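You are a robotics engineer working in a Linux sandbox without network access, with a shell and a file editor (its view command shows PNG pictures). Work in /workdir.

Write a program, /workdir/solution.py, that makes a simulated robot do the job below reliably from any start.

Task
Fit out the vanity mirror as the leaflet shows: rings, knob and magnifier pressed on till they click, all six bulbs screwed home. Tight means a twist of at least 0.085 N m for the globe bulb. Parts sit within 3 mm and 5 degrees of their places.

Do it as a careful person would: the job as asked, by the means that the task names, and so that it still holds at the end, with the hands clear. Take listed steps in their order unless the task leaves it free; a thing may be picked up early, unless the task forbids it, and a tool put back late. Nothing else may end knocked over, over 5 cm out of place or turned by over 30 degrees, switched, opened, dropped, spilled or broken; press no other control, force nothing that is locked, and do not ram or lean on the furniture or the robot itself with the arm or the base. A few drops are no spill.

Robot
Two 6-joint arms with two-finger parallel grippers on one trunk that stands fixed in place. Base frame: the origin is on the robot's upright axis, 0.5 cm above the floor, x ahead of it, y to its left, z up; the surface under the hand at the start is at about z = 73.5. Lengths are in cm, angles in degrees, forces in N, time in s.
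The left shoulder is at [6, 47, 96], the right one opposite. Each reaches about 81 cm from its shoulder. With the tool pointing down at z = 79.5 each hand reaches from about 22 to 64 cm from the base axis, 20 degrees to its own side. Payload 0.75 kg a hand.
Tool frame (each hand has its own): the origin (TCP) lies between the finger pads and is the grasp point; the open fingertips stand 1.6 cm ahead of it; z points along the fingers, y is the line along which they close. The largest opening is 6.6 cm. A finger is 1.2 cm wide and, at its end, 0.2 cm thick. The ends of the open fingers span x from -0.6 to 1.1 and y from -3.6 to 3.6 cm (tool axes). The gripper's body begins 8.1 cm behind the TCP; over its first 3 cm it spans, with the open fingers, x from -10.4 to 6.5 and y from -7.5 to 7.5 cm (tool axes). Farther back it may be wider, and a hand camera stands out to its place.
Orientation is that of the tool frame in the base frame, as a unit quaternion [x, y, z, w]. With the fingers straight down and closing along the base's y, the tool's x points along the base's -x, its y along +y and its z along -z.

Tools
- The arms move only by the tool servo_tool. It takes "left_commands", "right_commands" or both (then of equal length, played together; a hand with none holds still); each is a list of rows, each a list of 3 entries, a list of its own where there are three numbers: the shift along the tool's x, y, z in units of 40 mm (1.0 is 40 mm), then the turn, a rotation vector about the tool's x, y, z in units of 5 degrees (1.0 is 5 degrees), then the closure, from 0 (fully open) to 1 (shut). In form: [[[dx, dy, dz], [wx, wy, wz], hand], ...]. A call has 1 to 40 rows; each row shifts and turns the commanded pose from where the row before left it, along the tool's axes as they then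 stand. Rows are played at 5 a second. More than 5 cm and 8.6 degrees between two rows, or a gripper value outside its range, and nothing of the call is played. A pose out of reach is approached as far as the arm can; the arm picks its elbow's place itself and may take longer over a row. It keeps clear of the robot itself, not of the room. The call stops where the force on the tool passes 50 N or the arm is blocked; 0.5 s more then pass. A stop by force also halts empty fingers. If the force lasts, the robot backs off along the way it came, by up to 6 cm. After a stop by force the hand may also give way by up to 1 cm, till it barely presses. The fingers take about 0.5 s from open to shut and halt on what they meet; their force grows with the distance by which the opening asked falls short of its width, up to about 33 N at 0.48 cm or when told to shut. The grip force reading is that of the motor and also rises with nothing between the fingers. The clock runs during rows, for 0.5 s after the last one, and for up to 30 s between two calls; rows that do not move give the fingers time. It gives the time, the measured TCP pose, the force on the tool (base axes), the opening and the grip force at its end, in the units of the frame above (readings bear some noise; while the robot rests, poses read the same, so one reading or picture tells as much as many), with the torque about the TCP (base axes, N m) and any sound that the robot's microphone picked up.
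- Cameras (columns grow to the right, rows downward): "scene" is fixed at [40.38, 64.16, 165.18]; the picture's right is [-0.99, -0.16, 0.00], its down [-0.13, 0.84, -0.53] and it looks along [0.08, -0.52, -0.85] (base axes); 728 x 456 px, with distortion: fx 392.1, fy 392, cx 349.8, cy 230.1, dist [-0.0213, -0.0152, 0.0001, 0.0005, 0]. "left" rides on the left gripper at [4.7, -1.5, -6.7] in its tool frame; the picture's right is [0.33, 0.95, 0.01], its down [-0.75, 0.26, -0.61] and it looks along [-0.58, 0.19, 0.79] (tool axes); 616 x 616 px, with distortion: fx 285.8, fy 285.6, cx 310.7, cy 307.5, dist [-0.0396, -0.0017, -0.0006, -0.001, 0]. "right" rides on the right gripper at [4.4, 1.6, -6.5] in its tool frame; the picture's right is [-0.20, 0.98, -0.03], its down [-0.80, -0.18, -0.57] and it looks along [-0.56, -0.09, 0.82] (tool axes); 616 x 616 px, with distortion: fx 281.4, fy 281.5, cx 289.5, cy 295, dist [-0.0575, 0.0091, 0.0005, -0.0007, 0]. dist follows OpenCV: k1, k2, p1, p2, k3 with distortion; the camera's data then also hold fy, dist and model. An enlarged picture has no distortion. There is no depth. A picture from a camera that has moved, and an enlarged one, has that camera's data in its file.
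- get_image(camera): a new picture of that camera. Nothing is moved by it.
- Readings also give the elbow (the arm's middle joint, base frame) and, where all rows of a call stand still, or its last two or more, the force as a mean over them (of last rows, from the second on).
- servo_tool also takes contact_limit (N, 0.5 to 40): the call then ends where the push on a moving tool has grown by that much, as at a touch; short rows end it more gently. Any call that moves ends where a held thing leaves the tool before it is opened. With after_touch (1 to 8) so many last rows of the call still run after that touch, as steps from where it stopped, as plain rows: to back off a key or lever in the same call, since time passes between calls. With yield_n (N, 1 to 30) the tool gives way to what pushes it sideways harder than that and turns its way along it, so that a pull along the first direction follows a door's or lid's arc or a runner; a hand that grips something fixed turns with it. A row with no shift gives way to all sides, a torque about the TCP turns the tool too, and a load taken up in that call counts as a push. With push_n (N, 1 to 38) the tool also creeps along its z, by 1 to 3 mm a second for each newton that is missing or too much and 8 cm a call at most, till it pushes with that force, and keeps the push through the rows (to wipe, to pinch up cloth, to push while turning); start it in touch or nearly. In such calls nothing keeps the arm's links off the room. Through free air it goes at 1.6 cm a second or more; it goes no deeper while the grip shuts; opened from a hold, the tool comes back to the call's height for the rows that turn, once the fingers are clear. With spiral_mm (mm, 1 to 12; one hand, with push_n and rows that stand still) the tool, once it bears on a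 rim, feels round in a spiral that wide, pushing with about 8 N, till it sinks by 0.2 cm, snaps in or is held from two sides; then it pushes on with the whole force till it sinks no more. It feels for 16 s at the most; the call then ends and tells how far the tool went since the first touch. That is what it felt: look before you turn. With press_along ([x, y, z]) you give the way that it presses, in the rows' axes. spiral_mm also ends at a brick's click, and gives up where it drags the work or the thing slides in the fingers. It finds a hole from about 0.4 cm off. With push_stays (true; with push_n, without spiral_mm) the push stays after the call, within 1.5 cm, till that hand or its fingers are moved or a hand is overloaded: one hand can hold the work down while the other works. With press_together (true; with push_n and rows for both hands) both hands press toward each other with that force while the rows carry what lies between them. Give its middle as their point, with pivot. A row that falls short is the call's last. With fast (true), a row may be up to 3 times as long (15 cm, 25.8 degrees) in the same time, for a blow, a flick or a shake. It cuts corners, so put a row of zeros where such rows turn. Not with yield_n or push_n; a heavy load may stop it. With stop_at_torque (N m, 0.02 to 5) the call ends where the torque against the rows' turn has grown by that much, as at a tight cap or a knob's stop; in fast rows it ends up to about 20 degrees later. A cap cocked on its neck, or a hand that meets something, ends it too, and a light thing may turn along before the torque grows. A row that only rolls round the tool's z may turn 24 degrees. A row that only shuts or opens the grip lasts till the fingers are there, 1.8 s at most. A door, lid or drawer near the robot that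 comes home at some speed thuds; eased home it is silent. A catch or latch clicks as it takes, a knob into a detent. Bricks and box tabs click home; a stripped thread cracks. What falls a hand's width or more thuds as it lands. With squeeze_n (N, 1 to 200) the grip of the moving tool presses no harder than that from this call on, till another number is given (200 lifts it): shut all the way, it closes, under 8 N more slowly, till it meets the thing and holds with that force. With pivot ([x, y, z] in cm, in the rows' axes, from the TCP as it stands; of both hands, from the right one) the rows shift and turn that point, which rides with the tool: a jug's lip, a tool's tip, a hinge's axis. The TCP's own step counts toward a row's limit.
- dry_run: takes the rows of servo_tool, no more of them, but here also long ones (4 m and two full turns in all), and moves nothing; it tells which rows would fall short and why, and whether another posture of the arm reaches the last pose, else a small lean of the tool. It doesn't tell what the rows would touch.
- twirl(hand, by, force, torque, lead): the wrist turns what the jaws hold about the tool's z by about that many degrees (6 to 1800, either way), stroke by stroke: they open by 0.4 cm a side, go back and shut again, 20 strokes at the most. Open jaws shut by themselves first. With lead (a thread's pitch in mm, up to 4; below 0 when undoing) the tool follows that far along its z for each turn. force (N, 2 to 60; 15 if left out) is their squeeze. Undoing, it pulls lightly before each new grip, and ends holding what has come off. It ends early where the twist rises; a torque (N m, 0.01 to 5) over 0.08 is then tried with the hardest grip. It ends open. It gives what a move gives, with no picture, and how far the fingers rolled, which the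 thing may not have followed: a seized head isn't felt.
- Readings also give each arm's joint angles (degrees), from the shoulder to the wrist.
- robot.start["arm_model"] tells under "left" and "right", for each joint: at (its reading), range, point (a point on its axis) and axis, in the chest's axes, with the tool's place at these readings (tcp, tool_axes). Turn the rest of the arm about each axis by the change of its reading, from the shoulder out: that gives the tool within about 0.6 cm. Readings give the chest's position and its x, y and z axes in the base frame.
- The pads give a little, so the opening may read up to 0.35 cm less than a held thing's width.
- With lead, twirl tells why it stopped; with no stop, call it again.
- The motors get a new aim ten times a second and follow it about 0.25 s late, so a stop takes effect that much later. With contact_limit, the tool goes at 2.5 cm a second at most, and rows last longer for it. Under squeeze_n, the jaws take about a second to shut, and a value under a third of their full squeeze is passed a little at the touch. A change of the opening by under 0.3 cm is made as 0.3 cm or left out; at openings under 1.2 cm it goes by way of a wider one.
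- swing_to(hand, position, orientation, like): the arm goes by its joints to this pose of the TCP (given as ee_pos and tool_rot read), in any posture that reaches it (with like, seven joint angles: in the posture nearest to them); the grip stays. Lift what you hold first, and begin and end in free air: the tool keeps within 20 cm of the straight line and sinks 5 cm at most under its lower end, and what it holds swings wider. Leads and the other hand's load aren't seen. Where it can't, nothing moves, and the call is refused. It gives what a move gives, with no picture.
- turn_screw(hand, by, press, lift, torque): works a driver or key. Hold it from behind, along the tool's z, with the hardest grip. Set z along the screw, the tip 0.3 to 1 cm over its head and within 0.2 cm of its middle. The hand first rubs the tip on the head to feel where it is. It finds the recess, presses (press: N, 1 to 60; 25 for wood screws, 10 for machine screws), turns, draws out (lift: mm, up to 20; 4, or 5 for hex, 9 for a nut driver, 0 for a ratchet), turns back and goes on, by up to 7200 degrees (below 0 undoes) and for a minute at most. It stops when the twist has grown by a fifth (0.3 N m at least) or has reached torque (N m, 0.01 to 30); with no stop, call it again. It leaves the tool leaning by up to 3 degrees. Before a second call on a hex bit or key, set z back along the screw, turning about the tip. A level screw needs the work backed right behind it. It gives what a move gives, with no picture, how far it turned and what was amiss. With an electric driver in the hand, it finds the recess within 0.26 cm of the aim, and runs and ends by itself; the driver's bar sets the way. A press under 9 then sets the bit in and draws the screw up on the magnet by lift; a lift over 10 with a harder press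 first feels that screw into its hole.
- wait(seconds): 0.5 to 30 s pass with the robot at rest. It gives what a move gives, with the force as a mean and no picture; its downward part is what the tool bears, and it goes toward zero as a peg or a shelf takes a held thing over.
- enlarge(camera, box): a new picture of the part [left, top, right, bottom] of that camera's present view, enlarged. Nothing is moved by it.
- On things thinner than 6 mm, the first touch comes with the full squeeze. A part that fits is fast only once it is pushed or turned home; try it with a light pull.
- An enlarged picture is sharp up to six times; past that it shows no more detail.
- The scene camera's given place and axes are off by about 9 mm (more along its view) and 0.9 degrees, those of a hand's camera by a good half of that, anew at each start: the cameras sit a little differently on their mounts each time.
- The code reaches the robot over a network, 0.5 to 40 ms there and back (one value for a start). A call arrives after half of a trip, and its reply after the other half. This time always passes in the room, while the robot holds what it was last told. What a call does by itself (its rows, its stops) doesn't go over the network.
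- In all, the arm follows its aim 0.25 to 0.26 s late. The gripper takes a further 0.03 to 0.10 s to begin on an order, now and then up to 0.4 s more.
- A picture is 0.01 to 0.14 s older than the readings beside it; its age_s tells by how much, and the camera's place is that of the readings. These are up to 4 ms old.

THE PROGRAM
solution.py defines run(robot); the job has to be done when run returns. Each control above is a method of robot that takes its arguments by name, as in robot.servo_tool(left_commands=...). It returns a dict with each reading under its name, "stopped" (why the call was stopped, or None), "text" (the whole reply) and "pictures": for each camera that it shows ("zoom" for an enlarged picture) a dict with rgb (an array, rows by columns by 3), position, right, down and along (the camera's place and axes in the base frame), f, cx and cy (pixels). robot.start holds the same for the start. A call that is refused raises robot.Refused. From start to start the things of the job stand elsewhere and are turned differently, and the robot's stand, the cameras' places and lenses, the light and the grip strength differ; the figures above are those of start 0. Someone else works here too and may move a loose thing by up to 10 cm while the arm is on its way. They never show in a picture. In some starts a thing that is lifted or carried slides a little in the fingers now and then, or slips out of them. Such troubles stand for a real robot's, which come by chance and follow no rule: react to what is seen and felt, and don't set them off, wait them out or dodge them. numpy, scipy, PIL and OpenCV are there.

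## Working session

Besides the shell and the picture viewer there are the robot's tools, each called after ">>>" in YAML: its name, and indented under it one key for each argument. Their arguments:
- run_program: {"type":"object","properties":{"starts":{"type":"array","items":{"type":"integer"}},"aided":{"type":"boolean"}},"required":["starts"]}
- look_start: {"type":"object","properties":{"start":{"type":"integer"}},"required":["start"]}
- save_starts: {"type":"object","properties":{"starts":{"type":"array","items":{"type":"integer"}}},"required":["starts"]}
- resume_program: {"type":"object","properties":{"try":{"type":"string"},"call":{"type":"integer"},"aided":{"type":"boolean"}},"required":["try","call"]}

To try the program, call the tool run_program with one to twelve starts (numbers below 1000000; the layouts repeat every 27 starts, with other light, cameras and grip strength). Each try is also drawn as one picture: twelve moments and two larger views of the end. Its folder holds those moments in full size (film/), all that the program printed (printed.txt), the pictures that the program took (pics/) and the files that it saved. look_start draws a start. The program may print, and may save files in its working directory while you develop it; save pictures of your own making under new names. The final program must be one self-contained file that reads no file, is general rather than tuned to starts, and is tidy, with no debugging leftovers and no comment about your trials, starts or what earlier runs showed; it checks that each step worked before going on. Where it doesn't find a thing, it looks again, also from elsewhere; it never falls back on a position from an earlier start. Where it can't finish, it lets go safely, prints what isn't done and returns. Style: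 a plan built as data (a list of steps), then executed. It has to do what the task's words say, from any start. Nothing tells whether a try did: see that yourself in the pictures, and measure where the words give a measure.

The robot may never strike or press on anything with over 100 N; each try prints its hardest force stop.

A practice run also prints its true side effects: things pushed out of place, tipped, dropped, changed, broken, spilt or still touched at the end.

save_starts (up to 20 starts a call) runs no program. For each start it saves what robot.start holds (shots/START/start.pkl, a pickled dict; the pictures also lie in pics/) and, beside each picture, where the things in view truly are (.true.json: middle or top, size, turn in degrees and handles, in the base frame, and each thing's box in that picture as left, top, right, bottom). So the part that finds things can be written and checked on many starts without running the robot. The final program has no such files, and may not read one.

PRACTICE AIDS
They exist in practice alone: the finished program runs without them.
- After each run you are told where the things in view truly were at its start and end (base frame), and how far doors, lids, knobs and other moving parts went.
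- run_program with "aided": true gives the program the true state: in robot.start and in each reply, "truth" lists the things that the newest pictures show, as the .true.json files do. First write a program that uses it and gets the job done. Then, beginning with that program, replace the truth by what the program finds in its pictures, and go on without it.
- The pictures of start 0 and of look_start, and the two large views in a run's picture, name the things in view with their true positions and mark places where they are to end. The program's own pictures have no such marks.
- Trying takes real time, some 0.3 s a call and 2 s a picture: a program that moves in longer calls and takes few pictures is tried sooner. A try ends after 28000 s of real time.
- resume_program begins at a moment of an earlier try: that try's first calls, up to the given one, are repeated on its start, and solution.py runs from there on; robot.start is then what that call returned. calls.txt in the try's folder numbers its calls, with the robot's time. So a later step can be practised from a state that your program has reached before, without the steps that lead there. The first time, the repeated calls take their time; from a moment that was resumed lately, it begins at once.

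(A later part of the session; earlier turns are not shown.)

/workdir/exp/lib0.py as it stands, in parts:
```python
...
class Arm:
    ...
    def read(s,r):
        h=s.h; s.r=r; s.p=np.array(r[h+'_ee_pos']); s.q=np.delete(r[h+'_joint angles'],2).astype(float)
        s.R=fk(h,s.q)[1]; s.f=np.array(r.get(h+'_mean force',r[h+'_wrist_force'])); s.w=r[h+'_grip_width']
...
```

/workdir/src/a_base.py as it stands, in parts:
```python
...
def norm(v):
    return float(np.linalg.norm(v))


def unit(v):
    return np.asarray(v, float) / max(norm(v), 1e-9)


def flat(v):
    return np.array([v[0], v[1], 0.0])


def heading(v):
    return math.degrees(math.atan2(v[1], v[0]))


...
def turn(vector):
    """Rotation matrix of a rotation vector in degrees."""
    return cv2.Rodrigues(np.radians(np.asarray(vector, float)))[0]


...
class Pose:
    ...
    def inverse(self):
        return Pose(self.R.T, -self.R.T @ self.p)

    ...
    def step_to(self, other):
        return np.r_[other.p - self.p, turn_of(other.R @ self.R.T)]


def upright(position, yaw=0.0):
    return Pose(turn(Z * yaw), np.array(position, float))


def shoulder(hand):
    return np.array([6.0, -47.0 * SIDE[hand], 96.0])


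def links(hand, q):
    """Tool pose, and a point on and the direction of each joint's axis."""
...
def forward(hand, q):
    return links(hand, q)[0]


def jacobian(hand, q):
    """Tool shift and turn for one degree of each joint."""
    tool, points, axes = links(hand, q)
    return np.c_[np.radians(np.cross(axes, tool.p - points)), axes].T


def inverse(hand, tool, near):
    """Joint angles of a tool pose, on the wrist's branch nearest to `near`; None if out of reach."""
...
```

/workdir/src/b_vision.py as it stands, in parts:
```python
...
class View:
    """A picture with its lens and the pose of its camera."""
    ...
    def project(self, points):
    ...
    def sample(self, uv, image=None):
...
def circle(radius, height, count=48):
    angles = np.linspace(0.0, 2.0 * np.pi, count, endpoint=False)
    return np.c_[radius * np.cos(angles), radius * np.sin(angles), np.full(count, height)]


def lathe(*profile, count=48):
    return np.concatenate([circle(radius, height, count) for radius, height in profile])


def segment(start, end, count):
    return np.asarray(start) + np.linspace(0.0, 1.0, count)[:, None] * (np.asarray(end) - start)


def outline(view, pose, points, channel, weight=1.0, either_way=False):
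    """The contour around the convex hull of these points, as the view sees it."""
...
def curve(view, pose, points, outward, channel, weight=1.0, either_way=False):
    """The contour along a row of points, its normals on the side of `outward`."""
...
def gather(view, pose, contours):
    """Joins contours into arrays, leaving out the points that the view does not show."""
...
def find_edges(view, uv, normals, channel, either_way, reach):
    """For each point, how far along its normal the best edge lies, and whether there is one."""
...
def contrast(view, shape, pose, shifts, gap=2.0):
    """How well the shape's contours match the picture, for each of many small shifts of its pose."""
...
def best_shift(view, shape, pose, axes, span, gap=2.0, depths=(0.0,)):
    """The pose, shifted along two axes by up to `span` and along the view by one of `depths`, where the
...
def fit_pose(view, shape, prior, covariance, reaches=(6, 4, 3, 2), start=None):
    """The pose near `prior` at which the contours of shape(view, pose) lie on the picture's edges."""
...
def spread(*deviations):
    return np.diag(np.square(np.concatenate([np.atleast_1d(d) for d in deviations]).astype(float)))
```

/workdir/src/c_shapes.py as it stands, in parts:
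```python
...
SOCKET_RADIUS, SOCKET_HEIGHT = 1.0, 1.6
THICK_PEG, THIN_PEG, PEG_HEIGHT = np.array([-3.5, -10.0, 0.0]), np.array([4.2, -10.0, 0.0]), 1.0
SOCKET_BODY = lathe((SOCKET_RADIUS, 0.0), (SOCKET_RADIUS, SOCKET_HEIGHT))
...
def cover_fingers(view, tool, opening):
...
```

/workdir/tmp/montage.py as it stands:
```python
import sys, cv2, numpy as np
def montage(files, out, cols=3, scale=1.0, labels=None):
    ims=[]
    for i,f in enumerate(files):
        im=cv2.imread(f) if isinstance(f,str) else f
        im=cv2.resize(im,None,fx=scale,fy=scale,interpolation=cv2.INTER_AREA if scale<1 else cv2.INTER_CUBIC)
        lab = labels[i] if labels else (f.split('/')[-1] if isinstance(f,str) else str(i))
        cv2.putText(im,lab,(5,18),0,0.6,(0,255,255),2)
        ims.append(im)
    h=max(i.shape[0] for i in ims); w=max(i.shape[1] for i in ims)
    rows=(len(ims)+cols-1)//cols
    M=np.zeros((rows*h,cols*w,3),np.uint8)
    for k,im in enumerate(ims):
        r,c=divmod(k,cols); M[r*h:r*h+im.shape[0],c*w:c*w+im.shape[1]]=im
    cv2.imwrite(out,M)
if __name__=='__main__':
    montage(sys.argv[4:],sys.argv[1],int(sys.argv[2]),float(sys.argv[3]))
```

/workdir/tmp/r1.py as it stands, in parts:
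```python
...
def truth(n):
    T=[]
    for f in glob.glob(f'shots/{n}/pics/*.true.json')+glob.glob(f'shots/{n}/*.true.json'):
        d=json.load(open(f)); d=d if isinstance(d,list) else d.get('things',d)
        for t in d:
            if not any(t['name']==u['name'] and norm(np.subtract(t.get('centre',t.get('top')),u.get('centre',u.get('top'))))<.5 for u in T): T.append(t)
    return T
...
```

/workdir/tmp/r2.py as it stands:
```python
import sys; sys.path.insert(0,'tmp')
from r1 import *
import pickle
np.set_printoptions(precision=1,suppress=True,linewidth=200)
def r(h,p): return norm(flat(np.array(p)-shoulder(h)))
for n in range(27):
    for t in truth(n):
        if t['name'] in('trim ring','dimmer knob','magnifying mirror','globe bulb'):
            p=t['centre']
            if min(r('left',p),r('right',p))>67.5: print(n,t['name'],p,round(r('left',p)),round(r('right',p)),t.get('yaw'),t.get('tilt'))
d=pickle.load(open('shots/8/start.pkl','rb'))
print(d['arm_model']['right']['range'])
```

```bash
cd /workdir
cat > src/d_calibration.py <<'E'


# ---------------------------------------------------------------- calibration

class Calibration:
    """A Kalman filter over the mirror's place and over what each arm's readings miss: the joints' zero
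    points, their sag, and how the tool and the shoulder sit."""

    ARM_SPREAD = [2.0] * 6 + [0.3] * 4 + [0.1] * 3 + [0.4] * 3 + [0.4] * 3 + [0.3] * 3
    SLOTS = {"left": slice(0, 22), "right": slice(22, 44), "mirror": slice(44, 48)}
    VIEW_NOISE = spread([0.025] * 3, [0.07] * 3)

    def __init__(self):
        self.state = np.zeros(48)
        self.covariance = spread(self.ARM_SPREAD, self.ARM_SPREAD, np.ones(4))

    def errors(self, hand, q, state):
        """The joints' errors at these angles, the tool's own error and the shoulder's."""
        values = (self.state if state is None else state)[self.SLOTS[hand]]
        tool, points, axes = links(hand, q)
        levers = np.sum(np.cross(tool.p - 8.0 * tool.R[:, 2] - points, -Z) * axes, axis=1)
        joints = values[:6] + np.r_[0.0, values[6:10] * levers[1:5] / [50.0, 30.0, 12.0, 12.0], 0.0]
        root, tilt = shoulder(hand), turn(values[19:22])
        return joints, Pose(turn(values[13:16]), values[10:13]), Pose(tilt, root + values[16:19] - tilt @ root)

    def tool(self, hand, q, state=None):
        """Where the tool truly is at these joint readings."""
        joints, tool, base = self.errors(hand, q, state)
        return base @ forward(hand, q + joints) @ tool

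    def joints(self, hand, pose, near):
        """The joint readings at which the tool truly has this pose; None if out of reach."""
        _, tool, base = self.errors(hand, near, None)
        q = inverse(hand, base.inverse() @ pose @ tool.inverse(), near)
        return None if q is None else q - self.errors(hand, q, None)[0]

    def mirror(self, state=None):
        values = (self.state if state is None else state)[self.SLOTS["mirror"]]
        return upright(values[:3], values[3])

    def place_mirror(self, pose, deviations):
        slots = self.SLOTS["mirror"]
        self.state[slots] = np.r_[pose.p, heading(pose.R[:, 0])]
        self.covariance[slots, :] = self.covariance[:, slots] = 0.0
        self.covariance[slots, slots] = spread(deviations)

    def loosen_mirror(self, shift, yaw):
        slots = self.SLOTS["mirror"]
        self.covariance[slots, slots] += spread(shift, shift, 0.0, yaw)

    def slopes(self, hand, q):
        """How the mirror, as seen from the tool, moves with each value of the state."""
        tool, mirror = self.tool(hand, q), self.mirror()
        return np.array([mirror.step_to(tool @ self.tool(hand, q, nudged).inverse() @ self.mirror(nudged))
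                         for nudged in self.state + 1e-3 * np.eye(48)]).T * 1e3

    def expectation(self, hand, q):
        """The covariance of the mirror's pose in a picture taken at these readings."""
        slopes = self.slopes(hand, q)
        return slopes @ self.covariance @ slopes.T + self.view_noise(hand, q)

    def view_noise(self, hand, q):
        lever = np.eye(6)
        lever[:3, 3:] = np.radians(np.cross(np.eye(3), self.mirror().p - self.tool(hand, q).p)).T
        return lever @ self.VIEW_NOISE @ lever.T

    def learn(self, hand, q, fit):
        """Takes in a fit of the mirror to a picture whose camera was placed by the present state."""
        seen = self.tool(hand, q).inverse() @ fit.pose
        noise, before = 4.0 * fit.covariance + self.view_noise(hand, q), self.state.copy()
        for _ in range(2):
            slopes = self.slopes(hand, q)
            miss = self.mirror().step_to(self.tool(hand, q) @ seen) + slopes @ (self.state - before)
            gain = np.linalg.solve(slopes @ self.covariance @ slopes.T + noise, slopes @ self.covariance).T
            self.state = before + gain @ miss
        self.covariance = self.covariance - gain @ slopes @ self.covariance
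        self.covariance = 0.5 * (self.covariance + self.covariance.T)
E
cat > tmp/lib.py <<'E'
import sys,pickle,glob,json,os,time; sys.path.insert(0,'/workdir/tmp')
for f in sorted(glob.glob('/workdir/src/*.py')): exec(compile(open(f).read(),f,'exec'))
np.set_printoptions(precision=2,suppress=True,linewidth=200)
from montage import montage
def campose(pic):
    u,_,vt=np.linalg.svd(np.array([pic['right'],pic['down'],pic['along']],float).T); return Pose(u@vt,np.array(pic['position'],float))
def bgr(v): return np.clip(v.image[...,::-1],0,255).astype(np.uint8).copy()
def dots(im,uv,c=(0,0,255),r=1):
    for u in np.reshape(uv,(-1,2)): cv2.circle(im,(int(u[0]*16),int(u[1]*16)),int(r*16),c,-1,cv2.LINE_AA,4)
def drawfit(im,v,shape,pose,c=(0,0,255),r=1): dots(im,v.project(pose(gather(v,pose,shape(v,pose))[0])),c,r)
E
cat > tmp/k3.py <<'E'
exec(open('tmp/lib.py').read())
d=pickle.load(open('shots/25/start.pkl','rb'))
A=[l for r in('006','007') for l in pickle.load(open(f'runs/{r}_start25/log.pkl','rb')) if 'pic' in l]
L=[l for l in A if (l['tag'] in('cal','other') or l['tag'].startswith(('sock','peg')) and l['tag'].endswith('full'))]
given={};mount={}
for h in SIDE:
    t=forward(h,np.delete(d['arm_model'][h]['at'],2)); t.p=np.array(d[h+'_ee_pos']); given[h]=t.inverse()@campose(d['pictures'][h])
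    pic=dict(d['pictures'][h]); pic['rgb']=np.max([l['pic']['rgb'] for l in L if l['h']==h],0)
    v=View(pic,given[h]); I=upright([0,0,0]); st=best_shift(v,open_fingers,I,v.pose.R.T[:2],1.3,3,np.arange(-1.8,1.9,.3))
    f=fit_pose(v,open_fingers,I,spread([.6]*3,[.3]*3),(12,8,5,3,2),st); mount[h]=f.pose.inverse()@given[h]
def refine(l):
    h=l['h']; tool=campose(l['pic'])@given[h].inverse(); q=l['q'].copy()
    for _ in range(2):
        J=jacobian(h,q); W=np.diag([1/.01**2]*3+[1/.02**2]*3); q=q+np.linalg.solve(J.T@W@J+np.eye(6)/.05**2,J.T@W@forward(h,q).step_to(tool)+(l['q']-q)/.05**2)
    return q
C=Calibration(); C.place_mirror(upright([40.4,-5.3,76.0],-96),[.01,.01,.01,.5])
t0=time.time()
for k,l in enumerate(L[:33]):
    h=l['h']; q=refine(l); g=C.tool(h,q); v=View(l['pic'],g@mount[h]); cover_fingers(v,g,l['w'])
    M=C.mirror(); E=C.expectation(h,q); wide=np.sqrt(E[0,0]+E[1,1])>.3
    st=best_shift(v,bare_mirror,M,[X,Y],2.5,3) if wide else M
    f=fit_pose(v,bare_mirror,M,E*9,(14,10,8,6,4,3,2,2) if wide else (5,3,2,2),st)
    e=g.step_to(M@f.pose.inverse()@g)
    if __name__=='__main__': print(k,h,wide,round(f.support,2),e)
    if f.support>.6: C.learn(h,q,f)
if __name__=='__main__': print(time.time()-t0,C.state)
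E
python tmp/k3.py
```

```text
0 left True 1.0 [ 0.02  0.15 -0.06 -0.25  0.99  0.27]
1 left False 0.97 [ 0.07 -0.03 -0.01  0.06  0.03  0.11]
2 left False 0.92 [ 0.02  0.02 -0.01 -0.01  0.01  0.04]
3 left False 1.0 [ 0.03  0.03  0.   -0.1   0.21 -0.01]
4 left False 0.94 [-0.02 -0.02  0.01  0.02 -0.03 -0.02]
5 left False 0.93 [ 0.01 -0.01 -0.   -0.13  0.14 -0.06]
6 left False 0.89 [-0.01  0.03  0.01 -0.02  0.15  0.01]
7 left False 0.98 [-0.01 -0.03  0.03 -0.01 -0.02 -0.  ]
8 left False 0.93 [-0.02 -0.02  0.    0.01  0.04 -0.02]
9 left False 0.94 [-0.02  0.02 -0.04 -0.   -0.01  0.03]
10 left False 0.8 [-0.    0.04 -0.03 -0.01  0.01 -0.01]
11 left False 0.99 [-0.01  0.    0.01  0.02 -0.01 -0.04]
12 left False 0.94 [-0.01  0.02  0.    0.03  0.01  0.02]
13 right True 0.97 [-0.12  0.19  0.16  1.79  1.56 -0.59]
14 right False 0.96 [-0.05 -0.03 -0.03  0.05  0.01 -0.03]
15 right False 0.91 [ 0.01  0.   -0.02  0.05  0.04 -0.  ]
16 right False 0.99 [ 0.06 -0.06  0.02 -0.09  0.14  0.  ]
17 right False 0.91 [ 0.01 -0.01 -0.01  0.07 -0.08  0.02]
18 right False 0.91 [-0.03  0.01  0.    0.04 -0.03 -0.02]
19 right False 0.9 [ 0.01  0.01  0.02 -0.02 -0.08 -0.06]
20 right False 0.91 [-0.01 -0.03  0.01  0.03 -0.08  0.04]
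21 right False 0.96 [ 0.    0.   -0.01  0.02 -0.01 -0.02]
22 right False 0.89 [-0.    0.03  0.01  0.07 -0.06 -0.03]
23 right False 0.8 [-0.02  0.01  0.01 -0.08 -0.14  0.05]
24 right False 1.0 [ 0.01 -0.02  0.01 -0.01  0.03 -0.06]
25 right False 0.97 [ 0.01  0.03 -0.02 -0.02 -0.01 -0.03]
26 right False 0.86 [-0.01  0.01 -0.02  0.01 -0.03  0.01]
27 right False 0.93 [ 0.03  0.03  0.03  0.   -0.09 -0.01]
28 right False 0.86 [ 0.02  0.02 -0.    0.02  0.01 -0.05]
29 right False 0.86 [ 0.02 -0.01 -0.    0.01 -0.01 -0.02]
30 right False 0.99 [-0.    0.03 -0.01  0.01 -0.02 -0.06]
31 right False 0.79 [ 0.01 -0.   -0.02  0.12 -0.04 -0.07]
32 right False 1.0 [ 0.   -0.02  0.01  0.02 -0.01 -0.03]
1.7272388935089111 [ -0.33   0.11  -0.11   1.27   0.28   0.31   0.02  -0.    -0.    -0.    -0.04   0.01  -0.01  -0.17   0.17  -0.01   0.12   0.15  -0.08  -0.01  -0.13   0.01  -0.74  -0.06   0.02   2.18  -0.29  -0.45
  -0.09  -0.02  -0.09  -0.05  -0.1    0.02   0.01   0.08  -0.06  -0.02  -0.12  -0.13   0.     0.16   0.21  -0.02  40.4   -5.3   76.   -95.65]
```

```bash
cd /workdir && cat > tmp/p1.py <<'E'
__name__='x'
exec(open('tmp/k3.py').read())
from scipy.optimize import least_squares
B=[l for l in pickle.load(open('runs/007_start25/log.pkl','rb')) if 'pic' in l]
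TZ=73.4
def view(i):
    l=B[i]; q=refine(B[i-1]); g=C.tool(l['h'],q); return View(l['pic'],g@mount[l['h']])
def tr(i,name):
    v=view(i); T=[t for t in B[i-1]['truth'] if t['name']==name]; return min(T,key=lambda t:norm(v.project(t['centre'])-308))
def circ(v,P,r,h,ch,either=True,part=None):
    pts=circle(r,h,60); out=flat_=pts*[1,1,0]; c=curve(v,P,np.r_[pts[-1:],pts,pts[:1]],np.r_[out[-1:],out,out[:1]],ch,1,either)[0]
    eye=unit(flat(P.inverse()(v.pose.p))); d=(c.points*[1,1,0])@eye/r
    k=np.ones(len(d),bool) if part is None else d*part>0.1
    c.points,c.normals=c.points[k],c.normals[k]; return [c]
def fitp(idx,shape,pose0,th0,free,name):
    V=[view(i) for i in idx]; n=len(th0)
    z=np.r_[th0,np.zeros(6*len(V))]; pri=np.r_[[.3]*n,np.tile(free,len(V))]
    def pose(z,k): return pose0[k].nudged(z[n+6*k:n+6*k+6])
    for k,v in enumerate(V):
        s=best_shift(v,lambda v,P:shape(v,P,th0),pose0[k],[X,Y],.6,3); z[n+6*k:n+6*k+2]=(s.p-pose0[k].p)[:2]
    z0=z.copy()
    for reach in(12,8,6,4,3):
        E=[]
        for k,v in enumerate(V):
            P=pose(z,k); p,nr,ch,w,ei=gather(v,P,shape(v,P,z[:n])); uv=v.project(P(p)); o,fd=find_edges(v,uv,nr,ch,ei,reach); E.append(((uv+o[:,None]*nr)[fd],nr[fd]))
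        def res(z):
            r=[]
            for k,v in enumerate(V):
                P=pose(z,k); p,nr,*_=gather(v,P,shape(v,P,z[:n])); uv=v.project(P(p)); e,en=E[k]
                D=np.linalg.norm(uv[None]-e[:,None],axis=2)+30*(1-en@nr.T); j=D.argmin(1); r.append(np.sum((uv[j]-e)*nr[j],1))
            return np.r_[np.concatenate(r),(z-z0)/pri]
        z=least_squares(res,z,loss='cauchy',diff_step=None,x_scale=pri,max_nfev=15).x
    print(name,z[:n],[z[n+6*k:n+6*k+6] for k in range(len(V))])
    for k,v in enumerate(V):
        im=bgr(v); drawfit(im,v,lambda v,P:shape(v,P,z[:n]),pose(z,k),r=1.5); ims.append(im)
ims=[]; F=[.3,.3,.02,.01,.01,.01]
def base(t): return upright([*t['centre'][:2],TZ])
ring=lambda v,P,t: circ(v,P,t[0],t[1],RED)+circ(v,P,t[2],t[3],RED,part=1)+circ(v,P,t[4],t[3],RED)
print(tr(1,'trim ring'),tr(5,'dimmer knob'),tr(9,'magnifying mirror'),sep='\n')
fitp([1],ring,[base(tr(1,'trim ring'))],[1.8,1.0,1.55,1.3,1.0],F,'ring')
knob=lambda v,P,t: outline(v,P,lathe((t[0],0),(t[0],t[1]),(t[2],t[3])),GREEN)+circ(v,P,t[2],t[3],RED,part=1)+circ(v,P,t[0],t[1],RED,part=1)
fitp([5,7],knob,[base(tr(i,'dimmer knob')) for i in(5,7)],[1.3,1.65,1.15,1.8],F,'knob')
mag=lambda v,P,t: outline(v,P,lathe((t[0],0),(t[0],t[1]),(t[2],t[3])),GREEN)+circ(v,P,t[4],t[3],RED)
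fitp([9,11],mag,[base(tr(i,'magnifying mirror')) for i in(9,11)],[2.7,1.35,2.55,1.5,2.5],F,'mag')
M=C.mirror()
peg=lambda v,P,t: circ(v,P,t[2],t[3],-BLUE,False)+circ(v,P,t[0],t[1],BLUE,True,part=1)
fitp([17,19],peg,[M@upright(THIN_PEG)]*2,[.3,.9,.2,1.],[.02]*3+[.01]*3,'thin')
fitp([21,23],peg,[M@upright(THICK_PEG)]*2,[.45,.9,.35,1.],[.02]*3+[.01]*3,'thick')
montage(ims,'tmp/m0.png',5,.62)
E
python tmp/p1.py
```

```text
{'name': 'trim ring', 'centre': [44.3, -31.1, 74.1], 'size': [3.8, 3.6, 1.3], 'yaw': -152.0, 'tilt': 0, 'foot_top_z': [73.4, 74.7]}
{'name': 'dimmer knob', 'centre': [34.2, -48.3, 74.3], 'size': [2.6, 2.6, 1.8], 'yaw': -93.0, 'tilt': 0, 'foot_top_z': [73.4, 75.2]}
{'name': 'magnifying mirror', 'centre': [55.7, -41.7, 74.2], 'size': [5.4, 5.4, 1.5], 'yaw': 21.0, 'tilt': 0, 'foot_top_z': [73.4, 74.9]}
ring [1.9  1.02 1.6  1.33 1.03] [array([ 0.02, -0.  ,  0.  ,  0.  ,  0.  ,  0.  ])]
knob [1.3  1.61 1.15 1.76] [array([ 0.03,  0.02,  0.  , -0.  ,  0.  ,  0.  ]), array([ 0.02, -0.09, -0.11,  0.  , -0.  ,  0.  ])]
mag [2.68 1.42 2.55 1.54 2.44] [array([ 0.05,  0.01, -0.01,  0.  ,  0.  ,  0.  ]), array([-0.02,  0.04,  0.03,  0.  , -0.  , -0.  ])]
thin [0.3  0.93 0.2  1.03] [array([ 0.01,  0.2 , -0.  ,  0.  ,  0.  , -0.  ]), array([-0.  ,  0.19,  0.  , -0.  ,  0.  , -0.  ])]
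thick [0.45 0.92 0.35 1.02] [array([ 0.  , -0.  ,  0.01,  0.  ,  0.  , -0.  ]), array([-0.02,  0.  , -0.01, -0.  ,  0.  , -0.  ])]
```

View /workdir/tmp/m0.png

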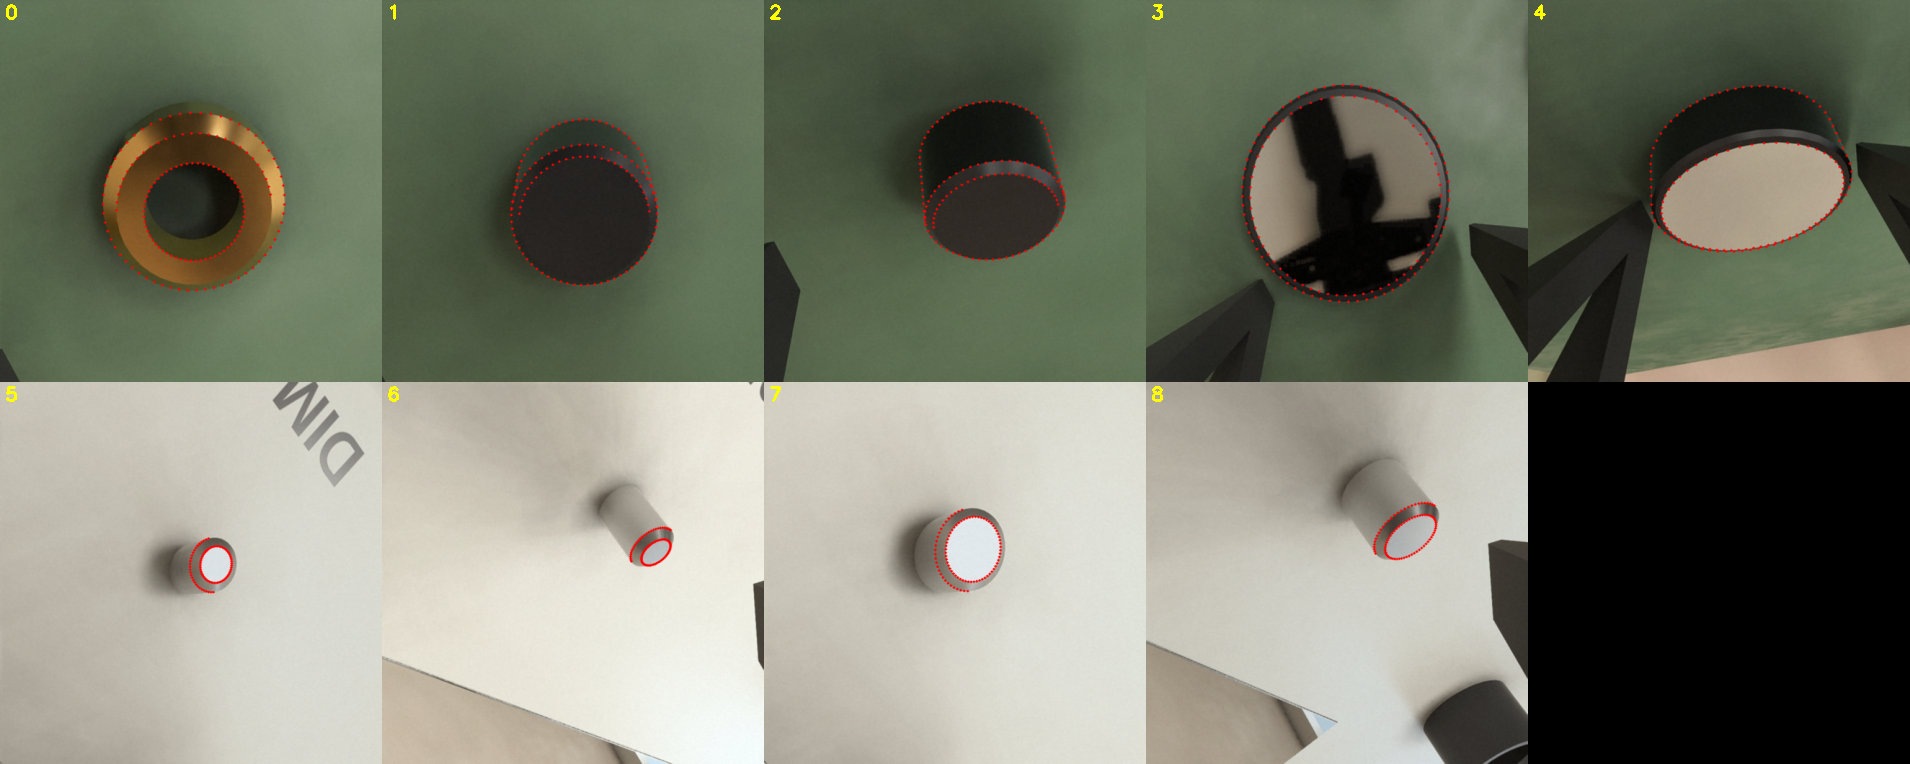

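```bash
cd /workdir && sed -i 's/np.array(\[4.2, -10.0, 0.0\])/np.array([4.0, -10.0, 0.0])/' src/c_shapes.py && cat > tmp/p2.py <<'E'
src=open('tmp/p1.py').read(); exec(src[:src.index('ring=lambda')])
def ball(v,P,r,n=64):
    eye=P.inverse()(v.pose.p); d=norm(eye); e=eye/d; a=unit(np.cross(e,[.3,.5,.8])); b=np.cross(e,a); an=np.linspace(0,2*np.pi,n+1)
    pts=e*r*r/d+r*np.sqrt(1-r*r/d/d)*(np.cos(an)[:,None]*a+np.sin(an)[:,None]*b)
    c=curve(v,P,pts,pts,-RED)[0]; k=c.points[:,2]>-.72*r; c.points,c.normals=c.points[k],c.normals[k]; return [c]
def sides(v,P,r0,z0,r1,z1,ch,either=False):
    eye=P.inverse()(v.pose.p); e=unit(flat(eye)); s=np.cross(Z,e); out=[]
    sl=(r1-r0)/(z1-z0); c=np.clip((r0+sl*(eye[2]-z0))/norm(flat(eye)),-.9,.9)
    for sg in(-1,1):
        d=e*c+sg*s*np.sqrt(1-c*c); out+=curve(v,P,segment(d*r0+Z*z0,d*r1+Z*z1,12),d,ch,1,either)
    return out
bulb=lambda v,P,t: ball(v,P,t[0])+sides(v,P,t[1],-2.0,t[2],t[3]+.05,-RED)+circ(v,P,t[2],t[3],RED,True,part=1)
for i in(30,32,34):
    t=tr(i,'globe bulb'); print(t); v=view(i)
P0=[]
for i in(30,32,34):
    t=tr(i,'globe bulb'); v=view(i); best=None
    for yaw in range(0,360,10):
        ax=turn(Z*yaw)@turn(Y*t['tilt'])
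        P=Pose(ax,np.array([*t['centre'][:2],TZ+2])+flat(ax[:,2])*1.25)
        s=contrast(v,lambda v,P:bulb(v,P,[2,1.1,.8,-2.9]),P,np.zeros((1,3)),12)[0]
        if best is None or s>best[0]: best=s,yaw,P
    print(best[:2]); P0.append(best[2])
fitp([30,32,34],bulb,P0,[2,1.1,.8,-2.9],[.3,.3,.02,3,3,5],'bulb')
montage(ims,'tmp/m0.png',3,1)
E
python tmp/p2.py
```

```text
{'name': 'globe bulb', 'centre': [30.5, 21.8, 75.1], 'size': [4.0, 3.8, 6.5], 'yaw': -148.0, 'tilt': 80, 'foot_top_z': [72.6, 77.5]}
{'name': 'globe bulb', 'centre': [42.7, 39.7, 75.1], 'size': [4.0, 3.8, 6.5], 'yaw': 76.0, 'tilt': 80, 'foot_top_z': [72.6, 77.5]}
{'name': 'globe bulb', 'centre': [51.2, 14.4, 75.1], 'size': [4.0, 3.8, 6.5], 'yaw': -117.0, 'tilt': 80, 'foot_top_z': [72.6, 77.5]}
(np.float64(0.9076952193876855), 120)
(np.float64(0.6141424764954205), 350)
(np.float64(0.8740462978581564), 150)
bulb [ 1.98  1.04  0.68 -2.96] [array([ 0.03, -0.03, -0.  ,  0.81,  0.34,  1.84]), array([ 0.07, -0.03,  0.02,  0.35,  0.11, -4.43]), array([ 0.03,  0.04, -0.01,  0.61,  0.75,  2.89])]
```

View /workdir/tmp/m0.png

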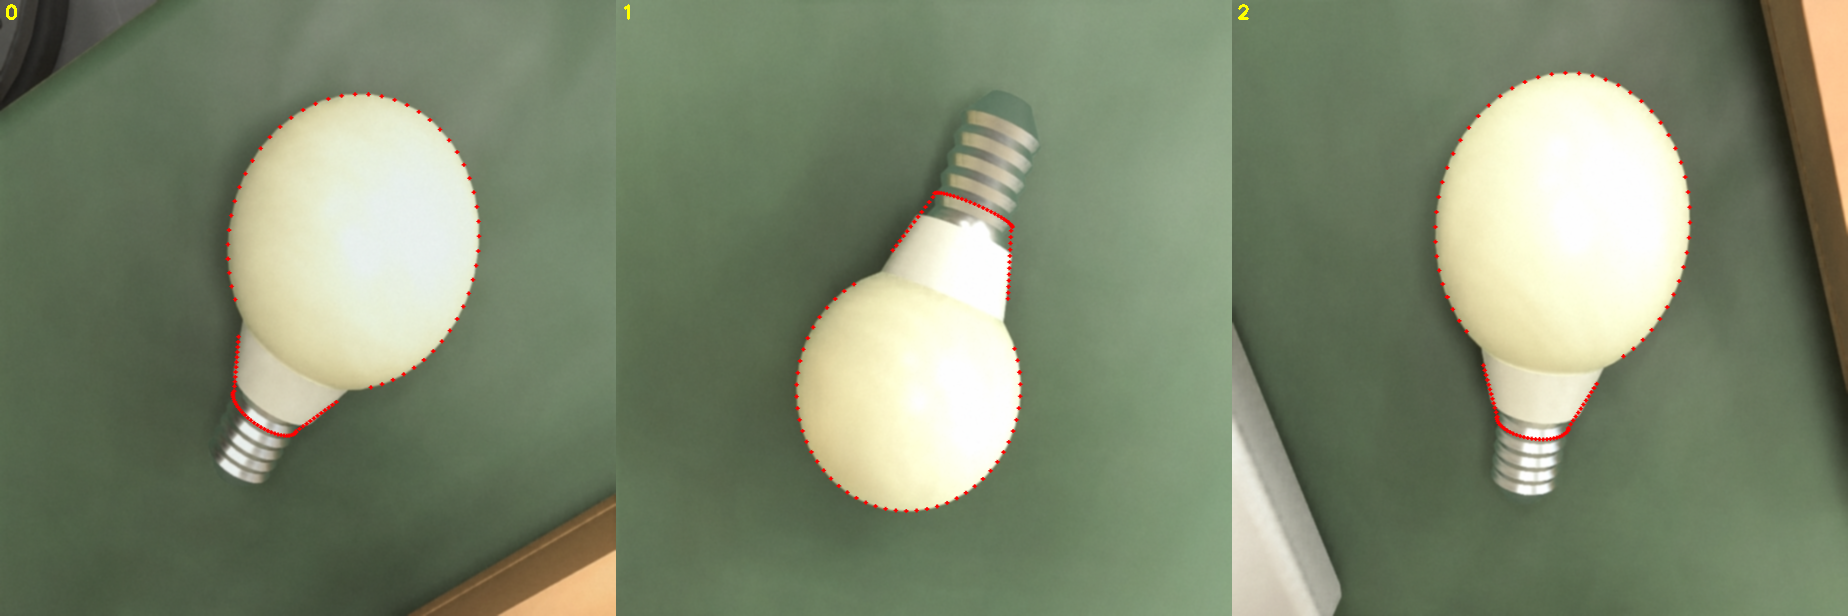

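```bash
cd /workdir && cat >> tmp/p2.py <<'E'
ims=[]
D=[[0.03,-0.03,0,.81,.34,1.84],[0.07,-0.03,0.02,0.35,0.11,-4.43],[0.03,0.04,-0.01,0.61,0.75,2.89]]
for i,P,dd in zip((30,32,34),P0,D):
    P=P.nudged(np.array(dd)); v=view(i); e=unit(flat(P.inverse()(v.pose.p))); s=np.cross(Z,e)
    a,b=np.meshgrid(np.arange(-1.5,1.5,1/160),np.arange(-1.3,-5,-1/160))
    im=np.clip(v.sample(v.project(P(a[...,None]*s+b[...,None]*Z)))[...,::-1],0,255).astype(np.uint8).copy()
    for z in np.arange(-1.5,-5,-.5): cv2.line(im,(0,int((-1.3-z)*160)),(480,int((-1.3-z)*160)),(0,0,255),1); cv2.putText(im,str(z),(0,int((-1.3-z)*160)),0,.5,(0,0,255))
    for x in(-1,-.7,0,.7,1): cv2.line(im,(int((x+1.5)*160),0),(int((x+1.5)*160),600),(255,0,0),1)
    print(P.inverse()(v.pose.p)); ims.append(im)
montage(ims,'tmp/m0.png',3,1)
E
python tmp/p2.py | tail -3
```

```text
[-14.02   1.35   3.53]
[-14.64  -1.18  -0.97]
[-13.93   0.49   3.64]
```

View /workdir/tmp/m0.png

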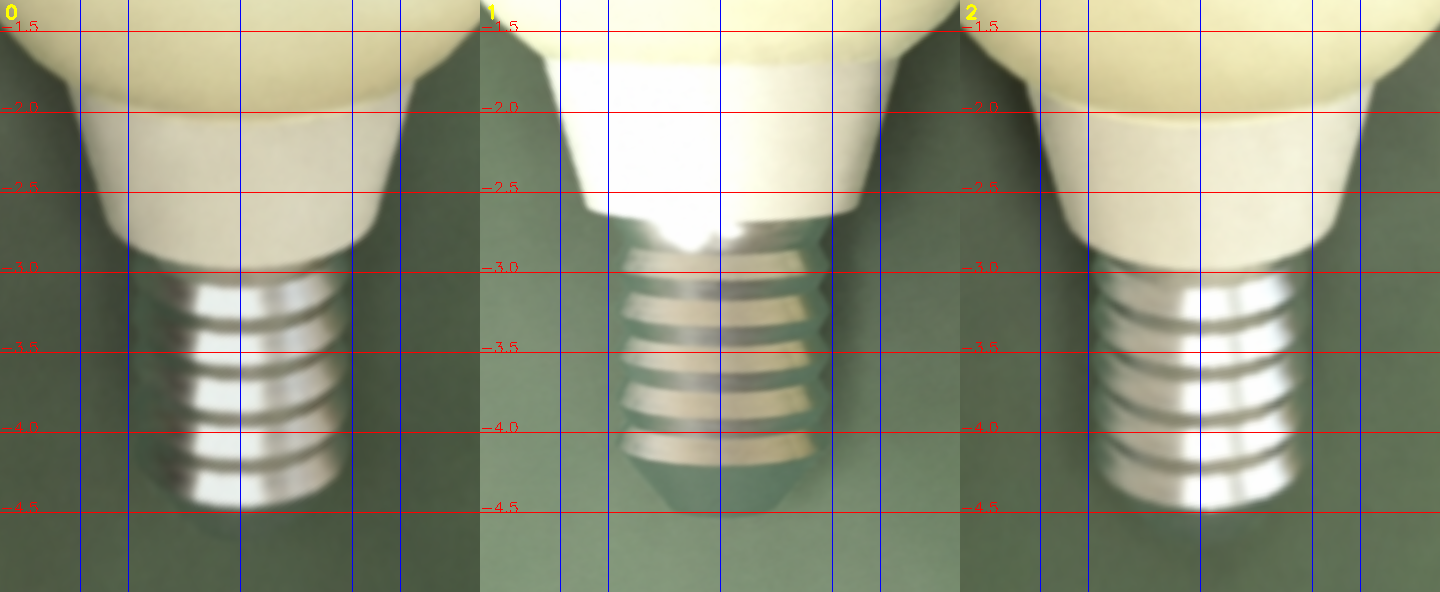

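```bash
cd /workdir
cat > tmp/p3.py <<'E'
src=open('tmp/p1.py').read(); exec(src[:src.index('ring=lambda')])
LL=pickle.load(open('runs/007_start25/log.pkl','rb'))
ims=[]
for k,l in enumerate(LL):
    if l.get('tag')=='other':
        ql=[m for m in LL[:k] if m['h']=='left'][-1]['q']; T=C.tool('left',ql); v=View(l['pic'],C.tool('right',refine(l))@mount['right'])
        print(T.inverse()(v.pose.p)); im=np.clip(255*(bgr(v)/255.)**.5,0,255).astype(np.uint8)
        dots(im,v.project(T(np.array([[x,y,z] for x in(-10.4,6.5) for y in(-7.5,7.5) for z in(-8.1,-11.1)]))),r=3)
        dots(im,v.project(T(np.array([[0,0,0],[4.7,-1.5,-6.7]]))),(255,0,0),r=3); ims.append(im)
montage(ims,'tmp/m0.png',2,1.2)
E
python tmp/p3.py
```

```text
[  3.96 -16.21   0.3 ]
[ -8.59 -14.29   1.14]
[-16.2   -4.02   2.  ]
[-14.3    8.63   1.91]
```

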